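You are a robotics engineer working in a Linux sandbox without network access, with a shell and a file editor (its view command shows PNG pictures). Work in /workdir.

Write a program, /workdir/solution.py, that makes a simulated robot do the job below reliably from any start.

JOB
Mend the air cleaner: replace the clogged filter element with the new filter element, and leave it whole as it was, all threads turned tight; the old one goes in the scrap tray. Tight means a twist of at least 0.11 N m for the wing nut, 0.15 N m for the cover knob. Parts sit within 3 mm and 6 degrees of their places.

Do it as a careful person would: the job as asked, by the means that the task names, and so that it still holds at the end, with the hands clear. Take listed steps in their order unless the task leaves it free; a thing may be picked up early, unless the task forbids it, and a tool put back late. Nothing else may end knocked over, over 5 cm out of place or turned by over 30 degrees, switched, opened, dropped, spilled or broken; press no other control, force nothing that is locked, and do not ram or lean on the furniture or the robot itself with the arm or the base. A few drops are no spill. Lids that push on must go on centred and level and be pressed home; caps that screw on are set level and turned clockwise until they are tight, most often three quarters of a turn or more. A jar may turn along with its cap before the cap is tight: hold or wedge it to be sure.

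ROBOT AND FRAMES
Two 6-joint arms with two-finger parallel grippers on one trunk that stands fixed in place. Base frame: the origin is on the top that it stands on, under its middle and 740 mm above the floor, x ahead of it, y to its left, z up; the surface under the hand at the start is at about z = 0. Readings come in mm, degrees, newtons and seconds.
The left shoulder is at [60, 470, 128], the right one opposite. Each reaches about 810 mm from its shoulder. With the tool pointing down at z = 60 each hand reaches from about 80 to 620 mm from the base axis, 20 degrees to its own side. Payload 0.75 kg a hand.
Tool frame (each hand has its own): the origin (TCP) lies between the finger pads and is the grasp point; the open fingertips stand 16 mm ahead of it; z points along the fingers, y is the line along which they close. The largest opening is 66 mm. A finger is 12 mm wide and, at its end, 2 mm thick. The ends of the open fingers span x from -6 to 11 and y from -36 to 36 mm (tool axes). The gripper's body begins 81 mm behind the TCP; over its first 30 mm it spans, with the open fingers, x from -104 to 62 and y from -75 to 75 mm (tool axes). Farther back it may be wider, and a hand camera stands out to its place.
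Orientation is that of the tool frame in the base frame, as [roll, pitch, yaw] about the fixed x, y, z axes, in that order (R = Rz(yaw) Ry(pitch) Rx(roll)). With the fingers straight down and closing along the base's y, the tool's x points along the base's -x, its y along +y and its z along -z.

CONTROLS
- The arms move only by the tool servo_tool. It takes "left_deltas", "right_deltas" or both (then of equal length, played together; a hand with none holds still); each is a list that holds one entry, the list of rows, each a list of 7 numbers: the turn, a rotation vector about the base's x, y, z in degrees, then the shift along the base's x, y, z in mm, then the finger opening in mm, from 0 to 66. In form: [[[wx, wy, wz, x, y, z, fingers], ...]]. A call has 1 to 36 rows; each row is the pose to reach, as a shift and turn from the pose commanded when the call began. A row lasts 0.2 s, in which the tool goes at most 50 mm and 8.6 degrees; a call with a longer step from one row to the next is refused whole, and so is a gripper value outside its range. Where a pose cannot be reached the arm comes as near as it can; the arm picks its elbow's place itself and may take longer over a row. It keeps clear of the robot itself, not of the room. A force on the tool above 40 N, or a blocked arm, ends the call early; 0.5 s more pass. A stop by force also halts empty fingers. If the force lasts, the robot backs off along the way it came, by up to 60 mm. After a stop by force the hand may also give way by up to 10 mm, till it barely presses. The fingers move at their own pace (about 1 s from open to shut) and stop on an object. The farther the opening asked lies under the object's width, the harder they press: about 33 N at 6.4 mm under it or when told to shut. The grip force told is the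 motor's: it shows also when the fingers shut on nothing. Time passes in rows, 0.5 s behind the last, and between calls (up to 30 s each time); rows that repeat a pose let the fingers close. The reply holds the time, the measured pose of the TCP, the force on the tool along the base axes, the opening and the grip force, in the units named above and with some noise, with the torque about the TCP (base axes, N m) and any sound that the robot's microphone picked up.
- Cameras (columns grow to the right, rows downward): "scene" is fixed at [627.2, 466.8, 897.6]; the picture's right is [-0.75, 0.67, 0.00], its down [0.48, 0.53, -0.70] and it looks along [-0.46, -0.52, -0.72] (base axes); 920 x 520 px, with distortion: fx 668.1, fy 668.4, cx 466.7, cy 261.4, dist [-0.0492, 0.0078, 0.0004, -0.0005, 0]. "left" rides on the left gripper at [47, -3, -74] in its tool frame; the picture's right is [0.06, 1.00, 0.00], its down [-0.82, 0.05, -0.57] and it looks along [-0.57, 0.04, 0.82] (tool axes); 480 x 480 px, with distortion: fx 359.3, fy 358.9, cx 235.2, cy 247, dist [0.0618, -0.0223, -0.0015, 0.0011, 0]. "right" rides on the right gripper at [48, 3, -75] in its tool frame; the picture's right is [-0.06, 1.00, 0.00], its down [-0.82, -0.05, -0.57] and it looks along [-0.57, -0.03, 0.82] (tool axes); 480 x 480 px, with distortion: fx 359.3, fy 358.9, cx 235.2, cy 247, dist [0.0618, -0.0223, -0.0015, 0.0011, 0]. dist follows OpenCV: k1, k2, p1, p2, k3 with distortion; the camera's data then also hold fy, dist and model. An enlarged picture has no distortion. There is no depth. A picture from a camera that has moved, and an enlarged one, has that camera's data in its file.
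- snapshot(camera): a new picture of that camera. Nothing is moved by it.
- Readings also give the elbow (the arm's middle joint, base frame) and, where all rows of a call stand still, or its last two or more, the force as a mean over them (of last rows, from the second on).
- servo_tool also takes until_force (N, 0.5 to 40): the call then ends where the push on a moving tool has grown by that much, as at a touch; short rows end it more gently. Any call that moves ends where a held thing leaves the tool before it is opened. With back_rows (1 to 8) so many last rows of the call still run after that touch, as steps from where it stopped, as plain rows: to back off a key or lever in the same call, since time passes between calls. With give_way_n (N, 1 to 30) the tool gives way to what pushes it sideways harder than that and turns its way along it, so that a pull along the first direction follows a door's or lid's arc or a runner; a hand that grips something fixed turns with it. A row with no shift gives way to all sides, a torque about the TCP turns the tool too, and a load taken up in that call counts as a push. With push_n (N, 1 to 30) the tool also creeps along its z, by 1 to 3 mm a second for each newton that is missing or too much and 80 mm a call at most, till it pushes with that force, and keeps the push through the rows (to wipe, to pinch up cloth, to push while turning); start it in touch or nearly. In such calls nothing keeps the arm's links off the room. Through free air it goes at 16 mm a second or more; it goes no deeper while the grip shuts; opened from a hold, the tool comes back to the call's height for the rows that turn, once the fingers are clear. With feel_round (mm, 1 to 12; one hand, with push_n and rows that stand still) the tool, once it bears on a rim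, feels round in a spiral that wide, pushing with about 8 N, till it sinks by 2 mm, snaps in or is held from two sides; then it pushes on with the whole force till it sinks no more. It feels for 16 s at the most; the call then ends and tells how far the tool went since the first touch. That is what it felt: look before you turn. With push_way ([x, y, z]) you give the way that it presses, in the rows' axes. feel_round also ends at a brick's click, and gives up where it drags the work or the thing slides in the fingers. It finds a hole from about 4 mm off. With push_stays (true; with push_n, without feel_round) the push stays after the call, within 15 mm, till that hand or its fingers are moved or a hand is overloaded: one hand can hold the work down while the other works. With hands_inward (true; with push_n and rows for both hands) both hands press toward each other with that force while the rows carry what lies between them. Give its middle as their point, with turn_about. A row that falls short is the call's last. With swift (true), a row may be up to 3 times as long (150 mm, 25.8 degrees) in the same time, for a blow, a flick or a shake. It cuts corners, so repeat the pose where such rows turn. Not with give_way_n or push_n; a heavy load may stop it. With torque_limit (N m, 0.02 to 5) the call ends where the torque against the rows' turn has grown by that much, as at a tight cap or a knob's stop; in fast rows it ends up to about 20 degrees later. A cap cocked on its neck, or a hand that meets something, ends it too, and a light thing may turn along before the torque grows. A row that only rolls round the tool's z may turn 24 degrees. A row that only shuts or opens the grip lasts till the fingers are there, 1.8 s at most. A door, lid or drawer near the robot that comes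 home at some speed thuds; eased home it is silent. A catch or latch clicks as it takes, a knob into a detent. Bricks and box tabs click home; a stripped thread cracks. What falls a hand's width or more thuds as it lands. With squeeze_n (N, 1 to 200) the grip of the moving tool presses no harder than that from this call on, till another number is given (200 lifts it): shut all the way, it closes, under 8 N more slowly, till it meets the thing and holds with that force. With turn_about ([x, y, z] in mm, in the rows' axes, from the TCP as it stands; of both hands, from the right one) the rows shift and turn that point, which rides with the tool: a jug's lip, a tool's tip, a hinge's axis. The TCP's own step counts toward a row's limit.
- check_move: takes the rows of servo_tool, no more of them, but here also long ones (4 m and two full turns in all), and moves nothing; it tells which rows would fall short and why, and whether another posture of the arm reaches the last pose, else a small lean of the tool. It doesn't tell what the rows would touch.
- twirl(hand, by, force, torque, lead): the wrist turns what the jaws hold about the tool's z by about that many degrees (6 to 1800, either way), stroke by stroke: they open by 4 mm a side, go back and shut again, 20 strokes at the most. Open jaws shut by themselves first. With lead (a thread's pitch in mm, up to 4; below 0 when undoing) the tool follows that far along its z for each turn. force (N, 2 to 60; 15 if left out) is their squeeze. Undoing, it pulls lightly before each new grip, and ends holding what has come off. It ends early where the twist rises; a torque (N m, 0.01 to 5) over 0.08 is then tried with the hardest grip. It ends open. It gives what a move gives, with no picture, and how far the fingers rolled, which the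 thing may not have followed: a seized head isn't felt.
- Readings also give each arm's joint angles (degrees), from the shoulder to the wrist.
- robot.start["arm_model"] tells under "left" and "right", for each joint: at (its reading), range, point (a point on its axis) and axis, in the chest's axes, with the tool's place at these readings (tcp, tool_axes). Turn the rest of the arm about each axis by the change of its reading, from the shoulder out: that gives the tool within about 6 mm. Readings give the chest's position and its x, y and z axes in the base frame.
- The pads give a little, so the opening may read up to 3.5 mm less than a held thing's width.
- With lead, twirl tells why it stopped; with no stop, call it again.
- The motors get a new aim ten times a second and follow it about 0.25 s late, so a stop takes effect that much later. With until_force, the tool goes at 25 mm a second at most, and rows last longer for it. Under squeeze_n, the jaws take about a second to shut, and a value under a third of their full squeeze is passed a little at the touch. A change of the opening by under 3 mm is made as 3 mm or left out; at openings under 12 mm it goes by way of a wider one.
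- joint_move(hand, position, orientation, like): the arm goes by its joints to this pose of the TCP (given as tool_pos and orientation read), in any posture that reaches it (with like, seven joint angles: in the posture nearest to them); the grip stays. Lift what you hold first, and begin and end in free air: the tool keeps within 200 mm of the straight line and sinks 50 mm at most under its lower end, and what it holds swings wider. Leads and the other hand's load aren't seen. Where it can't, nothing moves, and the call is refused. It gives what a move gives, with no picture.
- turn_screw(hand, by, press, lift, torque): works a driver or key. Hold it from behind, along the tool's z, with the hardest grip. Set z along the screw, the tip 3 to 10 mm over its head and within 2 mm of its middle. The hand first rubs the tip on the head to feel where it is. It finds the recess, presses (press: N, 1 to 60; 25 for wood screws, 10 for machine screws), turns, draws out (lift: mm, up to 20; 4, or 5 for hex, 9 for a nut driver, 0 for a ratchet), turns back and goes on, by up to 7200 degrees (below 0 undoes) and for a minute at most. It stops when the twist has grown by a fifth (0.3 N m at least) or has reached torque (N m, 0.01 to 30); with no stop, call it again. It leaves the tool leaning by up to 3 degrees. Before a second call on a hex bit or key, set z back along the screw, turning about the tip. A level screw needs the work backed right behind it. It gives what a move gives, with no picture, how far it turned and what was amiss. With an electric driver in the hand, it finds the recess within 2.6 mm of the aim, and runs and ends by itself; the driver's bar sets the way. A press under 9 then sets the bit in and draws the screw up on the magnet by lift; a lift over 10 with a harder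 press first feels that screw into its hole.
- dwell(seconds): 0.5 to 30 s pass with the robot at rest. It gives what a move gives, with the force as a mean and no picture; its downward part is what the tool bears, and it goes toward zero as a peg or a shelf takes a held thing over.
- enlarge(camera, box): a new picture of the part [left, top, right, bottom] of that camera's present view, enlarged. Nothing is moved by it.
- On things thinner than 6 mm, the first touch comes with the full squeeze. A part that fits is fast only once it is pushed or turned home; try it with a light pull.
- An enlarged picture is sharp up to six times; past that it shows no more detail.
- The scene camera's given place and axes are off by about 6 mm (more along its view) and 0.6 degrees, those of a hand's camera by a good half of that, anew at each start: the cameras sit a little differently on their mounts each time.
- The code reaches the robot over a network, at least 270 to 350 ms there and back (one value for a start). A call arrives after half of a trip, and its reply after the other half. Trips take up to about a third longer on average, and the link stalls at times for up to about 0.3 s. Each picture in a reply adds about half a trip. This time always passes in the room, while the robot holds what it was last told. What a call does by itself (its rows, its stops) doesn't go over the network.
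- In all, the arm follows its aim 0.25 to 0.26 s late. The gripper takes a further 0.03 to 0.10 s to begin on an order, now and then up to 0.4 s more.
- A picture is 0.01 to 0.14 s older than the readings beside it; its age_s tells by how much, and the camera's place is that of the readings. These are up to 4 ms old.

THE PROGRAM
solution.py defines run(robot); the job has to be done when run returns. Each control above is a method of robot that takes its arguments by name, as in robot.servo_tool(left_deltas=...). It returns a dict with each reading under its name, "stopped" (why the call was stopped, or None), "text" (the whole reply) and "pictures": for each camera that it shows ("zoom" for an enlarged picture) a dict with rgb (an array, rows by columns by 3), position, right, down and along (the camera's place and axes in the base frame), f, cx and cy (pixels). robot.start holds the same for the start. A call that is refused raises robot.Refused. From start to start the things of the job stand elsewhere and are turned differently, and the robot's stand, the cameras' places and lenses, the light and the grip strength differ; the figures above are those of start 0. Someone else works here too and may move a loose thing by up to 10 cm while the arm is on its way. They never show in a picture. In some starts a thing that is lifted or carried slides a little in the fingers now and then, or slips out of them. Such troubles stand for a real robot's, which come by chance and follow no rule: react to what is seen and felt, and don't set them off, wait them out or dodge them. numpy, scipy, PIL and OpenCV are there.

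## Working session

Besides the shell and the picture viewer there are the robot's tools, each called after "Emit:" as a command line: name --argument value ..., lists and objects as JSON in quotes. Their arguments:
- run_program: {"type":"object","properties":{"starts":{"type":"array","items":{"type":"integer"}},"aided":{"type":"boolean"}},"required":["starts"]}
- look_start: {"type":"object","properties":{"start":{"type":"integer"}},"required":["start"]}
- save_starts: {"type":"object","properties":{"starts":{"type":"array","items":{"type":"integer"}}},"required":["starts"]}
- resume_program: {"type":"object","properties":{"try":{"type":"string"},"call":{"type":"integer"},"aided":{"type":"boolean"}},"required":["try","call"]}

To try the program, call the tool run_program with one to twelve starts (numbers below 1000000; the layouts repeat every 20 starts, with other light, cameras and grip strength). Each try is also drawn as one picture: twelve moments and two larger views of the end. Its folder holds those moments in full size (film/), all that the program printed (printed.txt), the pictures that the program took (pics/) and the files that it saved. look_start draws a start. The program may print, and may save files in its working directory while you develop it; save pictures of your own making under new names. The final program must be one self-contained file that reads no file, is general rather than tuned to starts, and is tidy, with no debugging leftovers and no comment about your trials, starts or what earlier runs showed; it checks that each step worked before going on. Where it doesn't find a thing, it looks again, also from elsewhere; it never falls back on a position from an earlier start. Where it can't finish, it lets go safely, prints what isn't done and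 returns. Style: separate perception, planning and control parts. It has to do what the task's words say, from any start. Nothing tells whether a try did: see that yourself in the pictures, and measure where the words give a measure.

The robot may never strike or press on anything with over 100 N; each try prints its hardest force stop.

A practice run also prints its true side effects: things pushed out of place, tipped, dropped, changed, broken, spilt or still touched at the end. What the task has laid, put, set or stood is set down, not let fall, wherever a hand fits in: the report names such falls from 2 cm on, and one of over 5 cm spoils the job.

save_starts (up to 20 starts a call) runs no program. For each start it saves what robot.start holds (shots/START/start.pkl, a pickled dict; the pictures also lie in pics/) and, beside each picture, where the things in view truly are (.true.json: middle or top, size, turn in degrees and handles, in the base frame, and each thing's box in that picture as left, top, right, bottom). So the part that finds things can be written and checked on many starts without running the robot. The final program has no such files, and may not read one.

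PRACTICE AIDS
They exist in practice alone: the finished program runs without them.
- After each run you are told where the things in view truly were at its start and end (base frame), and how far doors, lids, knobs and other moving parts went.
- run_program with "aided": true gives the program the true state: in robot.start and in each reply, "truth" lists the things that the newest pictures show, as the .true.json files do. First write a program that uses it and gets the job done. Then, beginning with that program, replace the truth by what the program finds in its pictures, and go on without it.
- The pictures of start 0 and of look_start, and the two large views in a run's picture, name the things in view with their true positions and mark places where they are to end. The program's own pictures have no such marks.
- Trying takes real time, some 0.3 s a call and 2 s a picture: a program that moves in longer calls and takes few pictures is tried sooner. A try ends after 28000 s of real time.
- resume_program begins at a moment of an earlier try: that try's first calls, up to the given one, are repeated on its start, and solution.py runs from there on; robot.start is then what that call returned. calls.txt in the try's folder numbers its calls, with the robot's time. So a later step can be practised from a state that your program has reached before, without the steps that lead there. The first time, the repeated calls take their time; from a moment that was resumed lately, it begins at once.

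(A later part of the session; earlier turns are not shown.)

```bash
cd /workdir; ls; wc -l src/* dev/*.py; cat src/a_head* src/e_chain* src/f_arm*
```

```text
__pycache__
dev
old
pics
runs
shots
solution.py
src
start0
    94 src/a_head.py
   138 src/b_shapes.py
   329 src/c_vision.py
   114 src/d_plan.py
    47 src/e_chain.py
   273 src/f_arm.py
   532 src/g_job.py
    10 src/z_run.py
    69 dev/dv.py
    25 dev/e.py
    20 dev/e1.py
    17 dev/e2.py
    20 dev/geo.py
    97 dev/hook.py
    19 dev/kin.py
    69 dev/lib0.py
     8 dev/m_job.py
     6 dev/m_survey.py
    17 dev/mont.py
    43 dev/plate0.py
     7 dev/replay.py
    66 dev/s4.py
    19 dev/t_band.py
    19 dev/t_clean.py
    36 dev/t_err.py
    18 dev/t_err2.py
    22 dev/t_est.py
    21 dev/t_find.py
    20 dev/t_fing.py
    12 dev/t_fing2.py
    13 dev/t_fric.py
     8 dev/t_gl.py
     9 dev/t_map.py
    12 dev/t_nut.py
    17 dev/t_plot.py
    14 dev/t_rec.py
     6 dev/t_res.py
    21 dev/t_see.py
    32 dev/t_shape.py
    15 dev/t_st.py
    52 dev/x1.py
    27 dev/x10.py
    27 dev/x11.py
    57 dev/x2.py
    73 dev/x3.py
    52 dev/x4.py
    51 dev/x5.py
    78 dev/x6.py
    99 dev/x7.py
    15 dev/x8.py
    21 dev/x9.py
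  2886 total
"""Replace the clogged filter element of an air cleaner with a two-armed robot.

Lengths are in mm and angles in degrees. Poses are 4 x 4 matrices.
"""
from collections import namedtuple

import cv2
import numpy as np
from scipy.optimize import least_squares
from scipy.spatial.transform import Rotation


class Trouble(Exception):
    """A step could not be done."""


# ======================================================================
# Geometry
# ======================================================================

def turn(vector):
    """Rotation matrix of a rotation vector."""
    return cv2.Rodrigues(np.radians(np.asarray(vector, float)))[0]


def turn_vector(matrix):
    return Rotation.from_matrix(matrix).as_rotvec(degrees=True)


def axes_of(directions):
    """Rotation matrix with these three rounded directions as its columns."""
    return Rotation.from_matrix(np.array(directions, float).T).as_matrix()


def pose(position=(0, 0, 0), axes=None):
    result = np.eye(4)
    result[:3, 3] = position
    if axes is not None:
        result[:3, :3] = axes
    return result


def upright(position, yaw=0.0):
    """Pose of a thing that stands level, with its long side along the yaw."""
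    return pose(position, turn([0, 0, yaw]))


def downward(position, heading):
    """Hand pose with the fingers straight down and the camera looking along the heading."""
    return pose(position, turn([0, 0, heading]) @ np.diag([-1.0, 1.0, -1.0]))


def inverse(a):
    return pose(-a[:3, 3] @ a[:3, :3], a[:3, :3].T)


def carried(a, points):
    return np.asarray(points, float) @ a[:3, :3].T + a[:3, 3]


def nudged(a, step):
    """The pose shifted by step[:3] and turned about its own origin by step[3:]."""
    step = np.asarray(step, float)
    axes = turn(step[3:]) @ a[:3, :3] if len(step) > 3 else a[:3, :3]
    return pose(a[:3, 3] + step[:3], axes)


def gap(a, b):
    """The step that takes pose a to pose b."""
    return np.r_[b[:3, 3] - a[:3, 3], turn_vector(b[:3, :3] @ a[:3, :3].T)]


def yaw_of(a):
    return np.degrees(np.arctan2(a[1, 0], a[0, 0]))


def heading_of(hand):
    return np.degrees(np.arctan2(-hand[1, 0], -hand[0, 0]))


def tilt_of(a):
    return np.degrees(np.arccos(min(1.0, abs(a[2, 2]))))


def wrapped(angle, period=360.0):
    return (angle + period / 2) % period - period / 2


def along(heading):
    return np.array([np.cos(np.radians(heading)), np.sin(np.radians(heading)), 0.0])


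def norm(vector):
    return float(np.linalg.norm(vector))


# ======================================================================
# Control: one arm
# ======================================================================

JOINTS = [0, 1, 3, 4, 5, 6]  # those of the readings that move
SWING, SHOULDER, ELBOW, WRIST = 0, 1, 2, [3, 4, 5]
PADS = pose([3.0, 0, 0])  # the middle of the pads in the tool's axes; "hand" poses are those of this point


class Chain:
    """Kinematics of one arm."""

    def __init__(self, start, side):
        model = start["arm_model"][side]
        chest = pose(start["chest position"], axes_of(start["chest axes"]))
        self.zero = np.array(model["at"])[JOINTS]
        self.points = carried(chest, np.array(model["point"])[JOINTS])
        self.axes = np.array(model["axis"])[JOINTS] @ chest[:3, :3].T
        self.axes /= np.linalg.norm(self.axes, axis=1, keepdims=True)
        self.hand = chest @ pose(model["tcp"], axes_of(model["tool_axes"])) @ PADS
        self.span = norm(self.points[2] - self.points[1]) + norm(self.points[4] - self.points[2])
        self.hand_length = norm(self.hand[:3, 3] - self.points[4])

    def forward(self, angles):
        """The hand's pose, and its step for one degree of each joint."""
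        link, axes, points = np.eye(4), [], []
        for axis, point, angle in zip(self.axes, self.points, angles - self.zero):
            axes.append(link[:3, :3] @ axis)
            points.append(carried(link, point))
            spin = turn(axis * angle)
            link = link @ pose(point - spin @ point, spin)
        hand = link @ self.hand
        shifts = np.radians(np.cross(axes, hand[:3, 3] - np.array(points)))
        return hand, np.vstack([shifts.T, np.array(axes).T])

    def solve(self, hand, guess):
        """Joint angles near the guess for a hand pose."""
        angles = np.array(guess, float)
        for _ in range(30):
            reached, slopes = self.forward(angles)
            step = np.linalg.lstsq(slopes, gap(reached, hand), rcond=1e-6)[0]
            angles += step * min(1.0, 20 / (np.abs(step).max() + 1e-9))
            if np.abs(step).max() < 1e-3:
                break
        return angles


class Arm:
    """Moves one hand in true coordinates, against the errors of its readings and the friction of its joints.

    A joint sticks while its aim leads it by between sag - slack and sag + slack degrees.
    """

    def __init__(self, robot, side):
        self.robot, self.side = robot, side
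        self.chain = Chain(robot.start, side)
        self._note(robot.start)
        self.sag = np.array([0, -0.55, 0, 0, -0.8, 0.1])
        self.slack = np.array([0.15, 0.85, 0.4, 0.08, 0.22, 0.12])
        self.ways = np.zeros(6)
        self.drag = {1: [6.0], -1: [4.0]}
        self.command = downward(self.read[:3, 3], 0) if tilt_of(self.read) < 2 else self.read
        self.opening = self.width
        self.errors = np.zeros(13)
        self.told_mount = inverse(self.read) @ View(robot.start["pictures"][side]).camera
        self.mount = None
        self.gains = None
        self.part, self.held = None, None

    def _note(self, reply):
        def reading(name):
            return np.array(reply[f"{self.side}_{name}"], float)

        axes = Rotation.from_euler("xyz", reading("orientation"), degrees=True).as_matrix()
        self.read = pose(reading("tool_pos"), axes) @ PADS
        self.angles = self.chain.solve(self.read, reading("joint angles")[JOINTS])
        self.width = float(reading("width"))
        self.force = reading("contact_force")
        self.torque = reading("torque")
        self.stopped = reply["stopped"]
        self.fell_short = "out of reach" in reply["text"]

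    def true_pose(self, angles, errors=None):
        """The hand's true pose at joint angles as they are read."""
        errors = self.errors if errors is None else errors
        hand = nudged(self.chain.forward(angles + errors[:6])[0], errors[6:9])
        return hand @ pose([*errors[9:11], 0], turn([*errors[11:13], 0]))

    @property
    def hand(self):
        return self.true_pose(self.angles)

    @property
    def shoulder(self):
        return self.chain.points[1] + self.errors[6:9]

    def bearing(self, position):
        """The direction from the shoulder to a position."""
        x, y, _ = position - self.shoulder
        return np.degrees(np.arctan2(y, x))

    def facing(self, position, yaw):
        """Of the two headings along a yaw, the one that leads away from the shoulder."""
        bearing = self.bearing(position)
        return bearing + wrapped(yaw - bearing, 180)

    def twist(self, hand):
        return wrapped(heading_of(hand) - self.bearing(hand[:3, 3]))

    def reach_left(self, position):
        """How much farther the arm could stretch with the fingers straight down at a position."""
        return self.chain.span - norm(position + [0, 0, self.chain.hand_length] - self.shoulder)

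    def within_reach(self, hand):
        """The pose, drawn toward the shoulder as far as needed."""
        inward = -3 * along(self.bearing(hand[:3, 3]))
        for _ in range(100):
            if self.reach_left(hand[:3, 3]) < 8:
                hand = nudged(hand, inward)
        return hand

    def fit_errors(self, sightings):
        """Explain sightings (joint angles, true pose) by offsets of the joints, the base and the hand."""
        spread = np.r_[[3] * 6, 25, 25, 3, 1, 1, 0.3, 0.3]

        def misses(errors):
            gaps = [gap(self.true_pose(angles, errors), true) for angles, true in sightings]
            return np.r_[np.ravel(gaps / np.repeat([0.3, 0.12], 3)), errors / spread]

        self.errors = least_squares(misses, self.errors, loss="soft_l1", f_scale=2, x_scale=spread).x

    def _angles_for(self, hand, guess):
        """Joint angles, as they will read, for a true pose."""
        plain = hand @ inverse(pose([*self.errors[9:11], 0], turn([*self.errors[11:13], 0])))
        return self.chain.solve(nudged(plain, -self.errors[6:9]), guess + self.errors[:6]) - self.errors[:6]

    def _aim(self, angles):
        return self.chain.forward(angles)[0]

    def _lag(self):
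        return self.chain.solve(self.command, self.angles) - self.angles

    def play(self, commands, **options):
        """Run through commanded poses. Tells whether the rows ran to their end."""
        rows, last = [], self.command @ inverse(PADS)
        for command in commands:
            step = gap(last, command @ inverse(PADS))
            count = int(max(norm(step[:3]) / 48, norm(step[3:]) / (25 if options.get("swift") else 8.4))) + 1
            rows += [nudged(last, step * (k + 1) / count) for k in range(count)]
            last = rows[-1]
        for first in range(0, len(rows), 36):
            start = self.command @ inverse(PADS)
            deltas = [[*np.roll(gap(start, row), 3).tolist(), float(self.opening)] for row in rows[first:first + 36]]
            self._note(self.robot.servo_tool(**{f"{self.side}_deltas": [deltas]}, **options))
            self.command = rows[first:first + 36][-1] @ PADS
            if self.stopped:
                self.command = self._aim(self.angles + np.clip(0, self.sag - self.slack, self.sag + self.slack))
                break
            if self.fell_short:
                self.command = self._aim(self.angles + np.clip(self._lag(), self.sag - self.slack, self.sag + self.slack))
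        if self.part and (self.width < 1.5 or "left the tool" in (self.stopped or "")):
            part, self.part = self.part, None
            raise Trouble(f"the {part.name} left the fingers")
        return not self.stopped

    def _follow(self, hands, **options):
        """Go through true poses, leading each joint by its friction."""
        commands, angles = [], self.angles
        for hand in hands:
            earlier, angles = angles, self._angles_for(hand, angles)
            self.ways = np.clip((angles - earlier) / 0.06, -1, 1)
            commands.append(self._aim(angles + self.sag + self.ways * self.slack))
        return self.play(commands, **options)

    def travel(self, *hands, opening=None, pace=7):
        """Go through free air by way of these poses, never rolling the wrist through its end stop."""
        self.opening = self.opening if opening is None else opening
        path = [self.hand]
        for end in hands:
            start = path[-1]
            leans = [inverse(downward(p[:3, 3], heading_of(p))) @ p for p in (start, end)]
            lean = gap(*leans)[3:]
            swing = self.twist(end) - self.twist(start) + wrapped(self.bearing(end[:3, 3]) - self.bearing(start[:3, 3]))
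            count = int(max(norm(end[:3, 3] - start[:3, 3]) / 30, (abs(swing) + norm(lean)) / pace)) + 1
            path += [downward(start[:3, 3] * (1 - share) + end[:3, 3] * share, heading_of(start) + swing * share)
                     @ nudged(leans[0], np.r_[0, 0, 0, lean * share]) for share in np.arange(1, count + 1) / count]
        if not self._follow(path[1:], swift=pace > 8):
            raise Trouble(f"the {self.side} hand was stopped on its way")

    def _slopes(self):
        return self.chain.forward(self.angles + self.errors[:6])[1]

    def _turns(self, shift, joints):
        """Turns of only these joints for a short step, true in place and as near as can be in direction."""
        weights, turns = np.repeat([1, 0.2], 3), np.zeros(6)
        turns[joints] = np.linalg.lstsq(self._slopes()[:, joints] * weights[:, None], shift * weights, rcond=None)[0]
        return turns

    def _step(self, turns, ways=None):
        """Turn the joints a little. One that has stuck so far keeps part of the lead that it had."""
        self.ways = np.sign(turns) * (np.abs(turns) > 0.04) if ways is None else ways
        edge = self.sag + self.ways * self.slack
        beyond = self._lag() - edge
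        return self.play([self._aim(self.angles + turns + edge + 0.6 * beyond * (self.ways * beyond >= 0))])

    def _learn_friction(self, way):
        """After a rise (way 1) or descent (-1) through free air, note the joints' lag and the force that it shows as."""
        if np.all((self.ways * self._slopes()[2] * way)[[SHOULDER, ELBOW]] > 0):
            miss = np.abs(self.ways) * (self._lag() - self.sag - self.ways * self.slack)
            self.sag = self.sag + 0.3 * miss
            self.slack = np.clip(self.slack + 0.2 * self.ways * miss, 0.05, 1.5)
            self.drag[way] = self.drag[way][-6:] + [-way * self.force[2]]

    def hover(self, target, height):
        """Come down the last 21 mm to a height over the target, with the hand set true, ready to glide."""
        for above in (14, 7, 0):
            shift = gap(self.hand, nudged(target, [0, 0, height + above]))
            shift[2] = min(shift[2], -3)
            turns = self._turns(shift, [SWING, SHOULDER, ELBOW, *WRIST])
            if self._step(turns if abs(turns[SWING]) > 0.15 else self._turns(shift, [SHOULDER, ELBOW, *WRIST])):
                self._learn_friction(-1)

    def rise(self, height):
        """Go straight up through free air."""
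        count = int(height / 12) + 1
        if self._follow([nudged(self.hand, [0, 0, height * (k + 1) / count]) for k in range(count)]):
            self._learn_friction(1)

    def glide(self, target, longest=7.0, force=5.0):
        """Rise or sink to a pose in steps that each make up for the sideways error of the last.

        Shoulder and elbow never turn back, so that their friction shows as a steady force.
        Returns how far short of the target's height the hand was held up by a force beyond that, or 0.
        """
        way = int(np.sign(target[2, 3] - self.hand[2, 3]))
        for count in range(60):
            error = gap(self.hand, target)
            left = error[2] * way
            if left < 0.7:
                return 0.0
            if count and -way * self.force[2] > np.median(self.drag[way]) + force:
                break
            shift = np.r_[np.clip(error[:2], -3, 3), way * left / np.ceil(left / longest), 0.4 * error[3:5], error[5]]
            onward = way * np.sign(self._slopes()[2])
            turns = self._turns(shift, [SHOULDER, ELBOW, *WRIST])
            turns = self._turns(shift, [j for j in (SHOULDER, ELBOW) if turns[j] * onward[j] > 0] + WRIST)
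            ways = np.sign(turns) * (np.abs(turns) > 0.04)
            ways[[SHOULDER, ELBOW]] = onward[[SHOULDER, ELBOW]]
            if not self._step(turns, ways):
                break
        return max(0.0, (target[2, 3] - self.hand[2, 3]) * way)

    def trim(self, target, within=0.45):
        """Bring the hand right over or under a pose by the wrist alone, which has the least friction."""
        for _ in range(8):
            error = gap(self.hand, target) * [1, 1, 0, 0, 0, 1]
            if norm(error[:2]) < within:
                return
            self._step(self._turns(error, WRIST))

    def relax(self):
        """Stop pushing on whatever the hand touches."""
        self.play([self._aim(self.angles + self.sag)])

    def grip(self, opening, squeeze=200):
        self.opening = opening
        self.play([self.command], squeeze_n=squeeze)

    def grasp(self, part, where):
        """Shut the fingers on a part that lies at that pose."""
        self.grip(0, part.squeeze)
        if abs(self.width - part.width) > 3:
            raise Trouble(f"the fingers missed the {part.name}")
        held = inverse(self.hand) @ where
        yaw = yaw_of(where) - heading_of(self.hand)
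        yaw = yaw - wrapped(yaw, 180) if part.bulky else yaw if part.period else 0
        self.part, self.held = part, pose(held[:3, 3] * [1, 0, 1], np.diag([-1.0, 1.0, -1.0]) @ turn([0, 0, yaw]))

    def pose_for(self, where, heading):
        """The hand's pose, near that heading, that brings the held part to a place."""
        spin = heading - heading_of(where @ inverse(self.held))
        spin -= wrapped(spin, 180) if self.part.bulky else 0
        return where @ upright([0, 0, 0], spin) @ inverse(self.held)

    @property
    def load(self):
        """The pose of the held part."""
        return self.hand @ self.held

    def release(self, opening):
        self.part = None
        self.relax()
        self.grip(opening)

    def roll(self, axis, angle, rise=0.0, press=0.0, pace=7.5, **options):
        """Turn the hand about an upright axis, anticlockwise as seen from above, aiming press mm too low."""
        start, count = self.hand, int(abs(angle) / pace) + 1
        return self._follow([
            pose(axis + turn([0, 0, angle * share]) @ (start[:3, 3] - axis) + [0, 0, rise * share - press],
                 turn([0, 0, angle * share]) @ start[:3, :3])
            for share in np.arange(1, count + 1) / count], swift=pace > 8, **options)

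    def wind(self, angle):
        """Turn the hand's aim clockwise a little further. Returns the torque against that."""
        self.play([self.command @ pose(axes=turn([0, 0, angle]))])
        return self.torque[2]

    def look(self):
        """A view from the hand's camera, with the fingers masked."""
        view = View(self.robot.snapshot(camera=self.side)["pictures"][self.side], self.gains)
        self.gains = view.gains
        self.read = view.camera @ inverse(self.told_mount)
        self.angles = self.chain.solve(self.read, self.angles)
        if self.mount is None:
            self.mount = fit_mount(view, self.told_mount, self.width)
        view.camera = self.hand @ self.mount
        view.hide(placed(fingers(self.width) + finger_roots(self.width), self.hand))
        return view
```

```bash
cd /workdir; cat src/g_job.py
```

```text
# ======================================================================
# The job
# ======================================================================

LOOSELY = (10, 10, 10, 3, 3, 6)
CLEAR_HEIGHT = 140.0
NOT_HOME = 3.0  # a part that sits higher than this over its seat has not gone on


class Workplace:
    """Takes the two arms about the bench and keeps track of what lies where."""

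    def __init__(self, robot):
        self.robot = robot
        self.arms = [Arm(robot, side) for side in ("left", "right")]
        self.bench = Bench()
        self.busy = None  # the arm that is out over the bench
        self.arm = self.cleaner = self.axis = self.heading = None

    # ---- Moving about ----

    def other(self, arm):
        return self.arms[arm is self.arms[0]]

    @staticmethod
    def station(arm, ahead, inward, swing):
        side = np.sign(arm.shoulder[1])
        return downward(arm.shoulder + [ahead, -side * inward, 170], -side * swing)

    def withdraw(self, arm):
        """Take a hand to its own side of the bench."""
        self.fly(arm, self.station(arm, 160, 90, 45))
        self.busy = None

    def fly(self, arm, hand, opening=None):
        """Go to a pose by way of a height at which the hand and its load clear everything."""
        if self.busy is self.other(arm):
            self.withdraw(self.busy)
        self.busy, start = arm, arm.hand
        height = CLEAR_HEIGHT + (arm.part.hold if arm.part else 25)
        route = []
        if norm((hand - start)[:2, 3]) > 15 or abs(arm.twist(hand) - arm.twist(start)) > 15:
            route = [arm.within_reach(nudged(end, [0, 0, height - end[2, 3]]))
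                     for end in (start, hand) if end[2, 3] < height - 2]
        arm.travel(*route, hand, opening=None if arm.part else opening)

    def approach(self, arm, hand, height, opening=None):
        self.fly(arm, nudged(hand, [0, 0, height + 21]), opening)
        arm.hover(hand, height)

    # ---- Looking about ----

    def view_from(self, arm, hand):
        self.fly(arm, arm.within_reach(hand), 66)
        view = arm.look()
        if arm.part:
            view.hide(placed(arm.part.shape, arm.load), 20)
        return view

    def view_of(self, arm, where, swing=0):
        """A view from above of a place on the bench."""
        heading = arm.bearing(where[:3, 3]) + swing
        return self.view_from(arm, downward(np.r_[where[:2, 3], 220] - 65 * along(heading), heading))

    def lookouts(self, arm):
        """Views of an arm's half of the bench."""
        for ahead, inward in ((110, 80), (280, 90), (250, 300), (90, 270)):
            yield self.view_from(arm, self.station(arm, ahead, inward, 90))

    def first_views(self):
        yield View(self.robot.snapshot(camera="scene")["pictures"]["scene"])
        for arm in self.arms:
            yield from self.lookouts(arm)

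    def search_views(self, arm, near):
        for swing in (0, 70, -70):
            yield self.view_of(arm, near, swing)
        for each in (arm, self.other(arm)):
            yield from self.lookouts(each)

    def survey(self):
        """Find the things, choose the arm that works on the cleaner and learn the errors of both arms."""
        for arm in self.arms:
            self.withdraw(arm)
        cleaner = spare = None
        for view in self.first_views():
            cleaner = find(view, CLEANER, spread=LOOSELY) if cleaner is None else cleaner
            spare = find(view, NEW_ELEMENT, spread=LOOSELY) if spare is None else spare
            if cleaner is not None and spare is not None:
                break
        else:
            raise Trouble("the air cleaner or the new filter element is nowhere to be seen")
        self.axis = cleaner[:3, 3] * [1, 1, 0]
        self.cleaner = upright(self.axis, yaw_of(cleaner))
        self.arm = max(self.arms, key=lambda arm: min(arm.reach_left(self.axis), arm.reach_left(spare[:3, 3])))
        self.heading = self.arm.facing(self.axis, yaw_of(cleaner))
        self.bench.put(CLEANER, self.cleaner)
        self.bench.put(NEW_ELEMENT, spare)
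        for arm in (self.other(self.arm), self.arm):
            self.calibrate(arm)
            for view in self.lookouts(arm):
                self.bench.add_view(view)
                for thing in (NEW_ELEMENT, TRAY):
                    self.bench.put(thing, find(view, thing, self.bench.places.get(thing)))
        self.bench.places[POST] = pose(self.arm.errors[6:9])
        if TRAY not in self.bench.places and self.take_stock(self.other(self.arm), self.cleaner, [TRAY]):
            raise Trouble("the scrap tray is nowhere to be seen")

    def calibrate(self, arm):
        """Look at the cleaner from several sides and fit the arm's errors to how it shows."""
        ahead, side = arm.facing(self.axis, self.heading), np.sign(arm.shoulder[1])
        posts = [(0, 110, 215), (25, 180, 185), (-25, 170, 185)]
        if arm is self.arm:
            posts += [(-45, 45, 190), (0, 20, 172), (70, 25, 185), (120, 40, 185), (155, 20, 172)]
        sightings = []
        for swing, back, z in posts:
            heading = ahead + side * swing
            view = self.view_from(arm, downward(self.axis - back * along(heading) + [0, 0, z], heading))
            radius = 15 if len(sightings) > 1 else 70
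            seen = locate(view, CLEANER.shape, self.cleaner, radius, 0 if sightings else 30, LOOSELY)
            if convincing(seen):
                sightings.append((arm.angles, self.cleaner @ inverse(seen.pose) @ arm.hand))
                arm.fit_errors(sightings)
                view.camera = arm.hand @ arm.mount
                self.bench.add_view(view)
        if len(sightings) < 0.6 * len(posts):
            raise Trouble(f"the {arm.side} hand's camera does not make out the air cleaner")

    def loose_things(self):
        return [thing for thing in (TRAY, *PARTS) if thing in self.bench.places]

    def take_stock(self, arm, near, things):
        """Look around a place, then over the whole bench, till these things are found. Returns those that are not."""
        for view in self.search_views(arm, near):
            found = {thing: find(view, thing, self.bench.places.get(thing, near)) for thing in things}
            for thing, where in found.items():
                self.bench.put(thing, where)
            self.bench.add_view(view)
            things = [thing for thing in things if found[thing] is None]
            if not things:
                break
        return things

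    def checked(self, arm, plan):
        """Plan a place on the bench and look at it; plan anew if something has been moved there."""
        for _ in range(3):
            where = plan()
            surprises = self.bench.surprises(self.view_of(arm, where), where[:3, 3])
            if not surprises.any():
                return where
            self.bench.bare &= ~surprises
            self.take_stock(arm, where, self.loose_things())
        return plan()

    def see_on_bench(self, view, thing):
        """The pose of a thing, which is sought where it was last seen and else anywhere in the view."""
        last = self.bench.places[thing]
        seen = locate(view, thing.shape, last, 12, thing.period)
        where = seen.pose if convincing(seen) else find(view, thing, last)
        if where is None:
            raise Trouble(f"the {thing.name} is not where it was")
        self.bench.put(thing, where)
        return where

    def see_held(self, arm):
        """Measure how the held part lies in the fingers. Tells whether that is anything like it should."""
        part, view = arm.part, arm.look()
        if norm(arm.load[:2, 3] - self.axis[:2]) < 10:
            view.hide(self.stud_over(part, arm.load[2, 3]))
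        seen = locate(view, part.shape, arm.load, 6, 0 if part.bulky else min(part.period, 72),
                      (3, 1, 2, 0.5, 2, 1 if part.bulky else 6))
        if convincing(seen):
            arm.held = inverse(arm.hand) @ seen.pose
        return convincing(seen)

    def stud_over(self, part, z):
        """What sticks out of a part that sits at that height."""
        return placed(stud(z + (8 if part is NUT else part.height)), self.cleaner)

    # ---- Picking up and putting down ----

    def grip_at(self, arm, part, where, heading=None):
        heading = arm.facing(self.axis, self.heading) if heading is None else heading
        return plan_grip(self.bench.obstacles(part, RESERVED), arm, part, where, heading)

    def pick(self, arm, part):
        """Take a part from the bench. What lies out of an arm's reach is brought nearer by the other arm."""
        where = self.checked(arm, lambda: self.bench.places[part])
        if not can_take(arm, part, where[:3, 3]):
            if not can_take(self.other(arm), part, where[:3, 3]):
                raise Trouble(f"the {part.name} is out of reach")
            self.pick(self.other(arm), part)
            self.park(self.other(arm))
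        for _ in range(4):
            aim = self.grip_at(arm, part, self.bench.places[part])
            self.approach(arm, aim, 40, bench_opening(part))
            hand = self.grip_at(arm, part, self.see_on_bench(arm.look(), part), heading_of(aim))
            if norm(gap(aim, hand)[:3]) < 8 and abs(gap(aim, hand)[5]) < 10:
                break
        else:
            raise Trouble(f"the hand does not get over the {part.name}")
        if arm.glide(nudged(hand, [0, 0, 6]), longest=9) > 0:
            raise Trouble(f"the fingers ran into something at the {part.name}")
        if arm.glide(nudged(hand, [0, 0, -2 if part is WASHER else 0]), longest=3, force=3) > 0:
            arm.relax()
        where = self.see_on_bench(arm.look(), part)
        if norm((where - arm.hand)[:2, 3]) > 4:
            raise Trouble(f"the {part.name} has been moved")
        arm.grasp(part, where)
        del self.bench.places[part]
        arm.rise(40)

    def set_down(self, arm, where):
        """Stand the held part at a place and let go of it."""
        part = arm.part
        heading = heading_of(self.grip_at(arm, part, where))
        self.approach(arm, arm.pose_for(where, heading), 20)
        lies_well = self.see_held(arm)
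        hand = arm.pose_for(where, heading)
        if lies_well and arm.glide(nudged(hand, [0, 0, 7])) > 0:
            raise Trouble(f"something is in the way of the {part.name}")
        arm.glide(nudged(hand, [0, 0, -8]), longest=3, force=3.5)
        self.bench.put(part, upright([*arm.load[:2, 3], where[2, 3]], yaw_of(arm.load)))
        arm.release(bench_opening(part))
        arm.rise(40)
        self.see_on_bench(arm.look(), part)

    def taker_of(self, part):
        """The arm that takes a part from the bench to where it is to end."""
        if part is OLD_ELEMENT:
            return max(self.arms, key=lambda arm: arm.reach_left(self.bench.places[TRAY][:3, 3]))
        return self.arm

    def room_for(self, arm, part):
        """A place near the cleaner where an arm can put a part down for the arm that is to take it."""
        obstacles = self.bench.obstacles(RESERVED if part is OLD_ELEMENT else None)
        if self.taker_of(part) is arm:
            return plan_place(obstacles, [arm], part, self.heading, self.axis - 60 * along(self.heading))
        return plan_place(obstacles, self.arms, part, self.heading, self.axis * [1, 0, 0])

    def park(self, arm):
        part = arm.part
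        self.set_down(arm, self.checked(arm, lambda: self.room_for(arm, part)))


class Job(Workplace):
    """The work on the cleaner's stud, and the order of the steps."""

    def __init__(self, robot):
        super().__init__(robot)
        self.raised = dict.fromkeys(PARTS, 0.0)  # how far above its seat a part sits while it is on the stud
        self.homes = {}  # where each part showed on the stud, seen from the hand that was about to take it
        self.to_do = ([("take off", self.remove, part) for part in (KNOB, COVER, NUT, WASHER, SEAL, OLD_ELEMENT)]
                      + [("fit", self.install, part) for part in (NEW_ELEMENT, SEAL, WASHER, NUT, COVER, KNOB)]
                      + [("scrap", self.scrap, OLD_ELEMENT)])

    # ---- Seeing parts on the stud ----

    def height_of(self, part):
        return part.seat + max(0.0, self.raised[part])

    def sight_on_stud(self, view, part, z):
        """The pose of a part that is taken to sit on the stud at that height, and how far off that it shows."""
        seen = locate(view, part.shape, nudged(self.cleaner, [0, 0, z]), 4, 0 if part.bulky else part.period,
                      (1.5, 1.5, 1.5, 0.5, 0.5, 4))
        return seen.pose, norm(seen.pose[:3, 3] - self.axis - [0, 0, z]) if convincing(seen) else np.inf

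    def see_on_stud(self, part):
        view = self.arm.look()
        view.hide(self.stud_over(part, self.height_of(part)))
        where, miss = self.sight_on_stud(view, part, self.height_of(part))
        if miss > 5:
            raise Trouble(f"the {part.name} is not in its place")
        return where

    def seek_on_stud(self, part):
        """Tells whether a part is on the stud at any height, and notes that height."""
        expected = self.height_of(part)
        for swing in (0, 40):
            heading = self.heading + swing * np.sign(self.arm.shoulder[1])
            z = max(STUD_TIP + 12, expected + part.hold + 35)
            view = self.view_from(self.arm, downward(self.axis + [0, 0, z], heading))
            view.hide(self.stud_over(part, expected))
            miss, z = self.sight_on_stud(view, part, expected)[1], expected
            if miss > 3:
                others = np.arange(part.seat, STUD_TIP - part.bore + 3, 6)
                miss, z = min([(miss - 1, z)] + [(self.sight_on_stud(view, part, z)[1], z) for z in others])
            if miss < 4:
                self.raised[part] = z - part.seat
                return True
        return False

    def see_sleeve(self):
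        self.fly(self.arm, downward(self.axis - 15 * along(self.heading) + [0, 0, 125], self.heading), 66)
        view = self.arm.look()
        view.hide(placed(stud(OLD_ELEMENT.seat), self.cleaner))
        seen = locate(view, SLEEVE.shape, nudged(self.cleaner, [0, 0, OLD_ELEMENT.seat]), 6, 0, (3, 3, 0.5, 0.3, 0.3, 3))
        if not convincing(seen):
            raise Trouble("the foam sleeve is not in its place")
        return seen.pose

    # ---- Off the stud and onto it ----

    def over_stud(self, part, heading):
        return downward(self.axis + [0, 0, self.height_of(part) + part.hold], heading)

    def grasp_on_stud(self, part):
        arm, hand = self.arm, self.over_stud(part, self.heading)
        self.approach(arm, hand, 28, part.opening)
        hand[:2, 3] = (hand[:2, 3] + self.see_on_stud(part)[:2, 3]) / 2
        arm.glide(nudged(hand, [0, 0, 7]))
        if arm.glide(hand, longest=3.5) > 3:
            raise Trouble(f"the fingers ran into something at the {part.name}")
        where = self.see_on_stud(part)
        self.homes.setdefault(part, where)
        arm.grasp(part, upright([*where[:2, 3], self.height_of(part)], yaw_of(where)))

    def lift_off(self, arm):
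        """Draw the held part up off the stud, if it is on it. Tells whether it is free."""
        if norm(arm.load[:2, 3] - self.axis[:2]) > 15 or arm.load[2, 3] > STUD_TIP + 6:
            return True
        top = arm.pose_for(upright([*arm.load[:2, 3], STUD_TIP + 9], yaw_of(arm.load)), heading_of(arm.hand))
        return arm.glide(top, longest=8, force=10) < 3

    def slide_on(self, part, heading, home):
        """Lower the held part over the stud, feeling round in a spiral wherever it catches."""
        arm, level, count = self.arm, STUD_TIP - part.bore, 0
        self.raised[part] = THREAD_LENGTH if part in TIGHT else 0.0
        rest = self.height_of(part)

        def hand(z):
            offset = 0.8 * np.sqrt(count) * along(137.5 * count)
            return arm.pose_for(upright(np.r_[home[:2, 3], z] + offset, yaw_of(home)), heading)

        def measure():
            if not self.see_held(arm):
                raise Trouble(f"the {part.name} lies askew in the fingers")

        for _ in range(3):
            aim = hand(level)
            self.approach(arm, aim, 13)
            measure()
            if norm(gap(aim, hand(level))) < 4:
                break
        for _ in range(20):
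            arm.glide(hand(level + 4.5), longest=4.5)
            arm.trim(hand(level + 4.5))
            arm.glide(hand(rest - 5), longest=3.5, force=4)
            reached = arm.load[2, 3]
            if reached < rest + NOT_HOME:
                return measure()
            level, count = reached, count + 1 if reached > level - 4 else 0
            arm.glide(hand(level + 9), longest=9, force=10)
            measure()
        raise Trouble(f"the {part.name} does not go on")

    # ---- Threads ----

    def sweep(self):
        """The least and greatest heading of a screwing stroke. They keep the wrist off its stops and the post."""
        bearing = self.arm.bearing(self.axis)
        middle = bearing - np.clip(bearing, -65, 65)
        return middle - 90, middle + 90

    def sweep_heading(self):
        return self.arm.bearing(self.axis) + self.arm.twist(self.arm.hand)

    def grasp_to_turn(self, part, way):
        """Take a fresh hold of the knob or the nut, to turn it anticlockwise (way 1) or clockwise (-1)."""
        arm, start = self.arm, self.sweep()[way < 0]
        hand = self.over_stud(part, start)
        if norm((hand - arm.hand)[:3, 3]) > 15 or arm.opening != part.opening:
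            self.approach(arm, hand, 14, part.opening)
        else:
            arm.travel(nudged(hand, [0, 0, 12]), pace=20)
        where = upright(self.axis + [0, 0, self.height_of(part)], start)
        if part is NUT:
            wings = yaw_of(self.see_on_stud(NUT))
            heading = start + way * max(-10, (way * (wings - start) + 20) % 180 - 20)
            hand, where = self.over_stud(part, heading), upright(where[:3, 3], wings)
            if abs(heading - start) > 8:
                arm.travel(nudged(hand, [0, 0, 16]), pace=20)
            arm.grip(23)
        if arm.glide(hand, longest=4) > 3.5:
            raise Trouble(f"the fingers ran into something at the {part.name}")
        arm.grasp(part, where)

    def follows_pull(self):
        return self.arm.glide(nudged(self.arm.hand, [0, 0, 5]), longest=2, force=5) == 0

    def unscrew(self, part):
        """Turn a part until it comes free, and keep hold of it."""
        arm = self.arm
        for _ in range(24):
            self.grasp_to_turn(part, 1)
            angle = self.sweep()[1] - self.sweep_heading()
            if not arm.roll(self.axis, angle, PITCH * angle / 360, pace=15):
                raise Trouble(f"the hand was stopped while it turned the {part.name}")
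            self.raised[part] = min(self.raised[part] + PITCH * angle / 360, THREAD_LENGTH)
            if self.raised[part] > 4.4 and self.follows_pull():
                return
            arm.release(part.opening)
            if part not in self.homes and self.raised[part] > 2.5:
                self.homes[part] = self.see_on_stud(part)
        raise Trouble(f"the {part.name} does not come off")

    def screw_tight(self, part):
        arm, (end, _) = self.arm, self.sweep()
        while self.raised[part] > -3 * PITCH:
            fresh = arm.part is not None
            if not fresh:
                self.grasp_to_turn(part, -1)
            start = self.sweep_heading()
            pace = 5 if self.raised[part] < 1.7 else 7.5 if fresh else 15
            ran = arm.roll(self.axis, end - start, PITCH * (end - start) / 360, 3 if fresh else 0, pace, torque_limit=0.12)
            tight = not ran and self.wind_up(part, end - 10)
            if fresh and part is KNOB and self.follows_pull():
                raise Trouble("the cover knob has not caught its thread")
            self.raised[part] -= PITCH * max(start - self.sweep_heading(), 30) / 360
            arm.release(part.opening)
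            if tight:
                return
        raise Trouble(f"the {part.name} does not get tight")

    def wind_up(self, part, end):
        """Turn on in small steps. Tells whether the twist has come to well over what counts as tight."""
        peak = 0.0
        for _ in range(50):
            if self.sweep_heading() < end:
                break
            torque = self.arm.wind(4)
            peak = max(peak, torque)
            if peak > TIGHT[part] + 0.19 or (peak > TIGHT[part] + 0.1 and torque < 0.6 * peak):
                return True
        return False

    # ---- The steps ----

    def remove(self, part):
        if part in self.bench.places:
            return
        if part.bulky:
            self.checked(self.arm, lambda: self.room_for(self.arm, part))
        if part in TIGHT:
            self.unscrew(part)
        else:
            self.grasp_on_stud(part)
        if not self.lift_off(self.arm):
            raise Trouble(f"the {part.name} sticks on the stud")
        self.park(self.arm)

    def install(self, part):
        arm = self.arm
        if self.raised[part] > NOT_HOME:
            self.remove(part)
        if part in self.bench.places:
            home = self.homes.get(part, self.cleaner)
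            if part is NEW_ELEMENT:
                home = upright(self.homes[OLD_ELEMENT][:3, 3], yaw_of(self.see_sleeve()))
            self.pick(arm, part)
            self.slide_on(part, self.sweep()[1] if part in TIGHT else self.heading, home)
        if part in TIGHT:
            self.screw_tight(part)
        elif arm.part:
            arm.release(part.opening)
        arm.rise(25)
        if not self.seek_on_stud(part) or self.raised[part] > NOT_HOME:
            raise Trouble(f"the {part.name} has not gone home")

    def in_tray(self, part):
        """Look for the tray. Tells whether a part has been set down inside it."""
        arm = self.taker_of(part)
        if self.take_stock(arm, self.bench.places[TRAY], [TRAY]):
            raise Trouble("the scrap tray is nowhere to be seen")
        offset = (inverse(self.bench.places[TRAY]) @ self.bench.places[part])[:2, 3]
        return self.bench.places[part][2, 3] > TRAY_FLOOR / 2 and np.all(np.abs(offset) < 40)

    def scrap(self, part):
        for _ in range(3):
            if self.in_tray(part):
                return
            arm = self.taker_of(part)
            self.pick(arm, part)
            self.set_down(arm, nudged(self.bench.places[TRAY], [0, 0, TRAY_FLOOR]))
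        raise Trouble(f"the {part.name} does not get into the tray")

    # ---- Mishaps ----

    def free_hand(self, arm):
        """Put down whatever a hand holds, or leave it on the stud if it is fast there."""
        if arm.part and self.lift_off(arm):
            self.park(arm)
        elif arm.opening == 0:
            arm.release(min(66.0, arm.width + 16))

    def recover(self, part):
        """Free the hands and find out where the part and all else is now."""
        arm = self.busy or self.arm
        near = self.bench.places.get(part, arm.hand)
        for each in (arm, self.other(arm)):
            self.free_hand(each)
        if part in self.bench.places or not self.seek_on_stud(part):
            if part in self.take_stock(arm, near, list({part, *self.loose_things()})):
                raise Trouble(f"the {part.name} is nowhere to be seen")

    def attempt(self, step, part, tries=6):
        for count in range(tries):
            try:
                if count:
                    self.recover(part)
                return step(part)
            except Trouble:
                if count == tries - 1:
                    raise

    def mend(self):
        self.survey()
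        self.bench.places[RESERVED] = self.room_for(self.arm, OLD_ELEMENT)
        while self.to_do:
            self.attempt(*self.to_do[0][1:])
            self.to_do.pop(0)

    def leave(self):
        """Let go safely and take both hands away."""
        for arm in sorted(self.arms, key=lambda arm: arm is not self.busy):
            for action in (self.free_hand, self.withdraw):
                try:
                    action(arm)
                except (Trouble, self.robot.Refused) as trouble:
                    print(f"While clearing the {arm.side} hand: {trouble}.")
```

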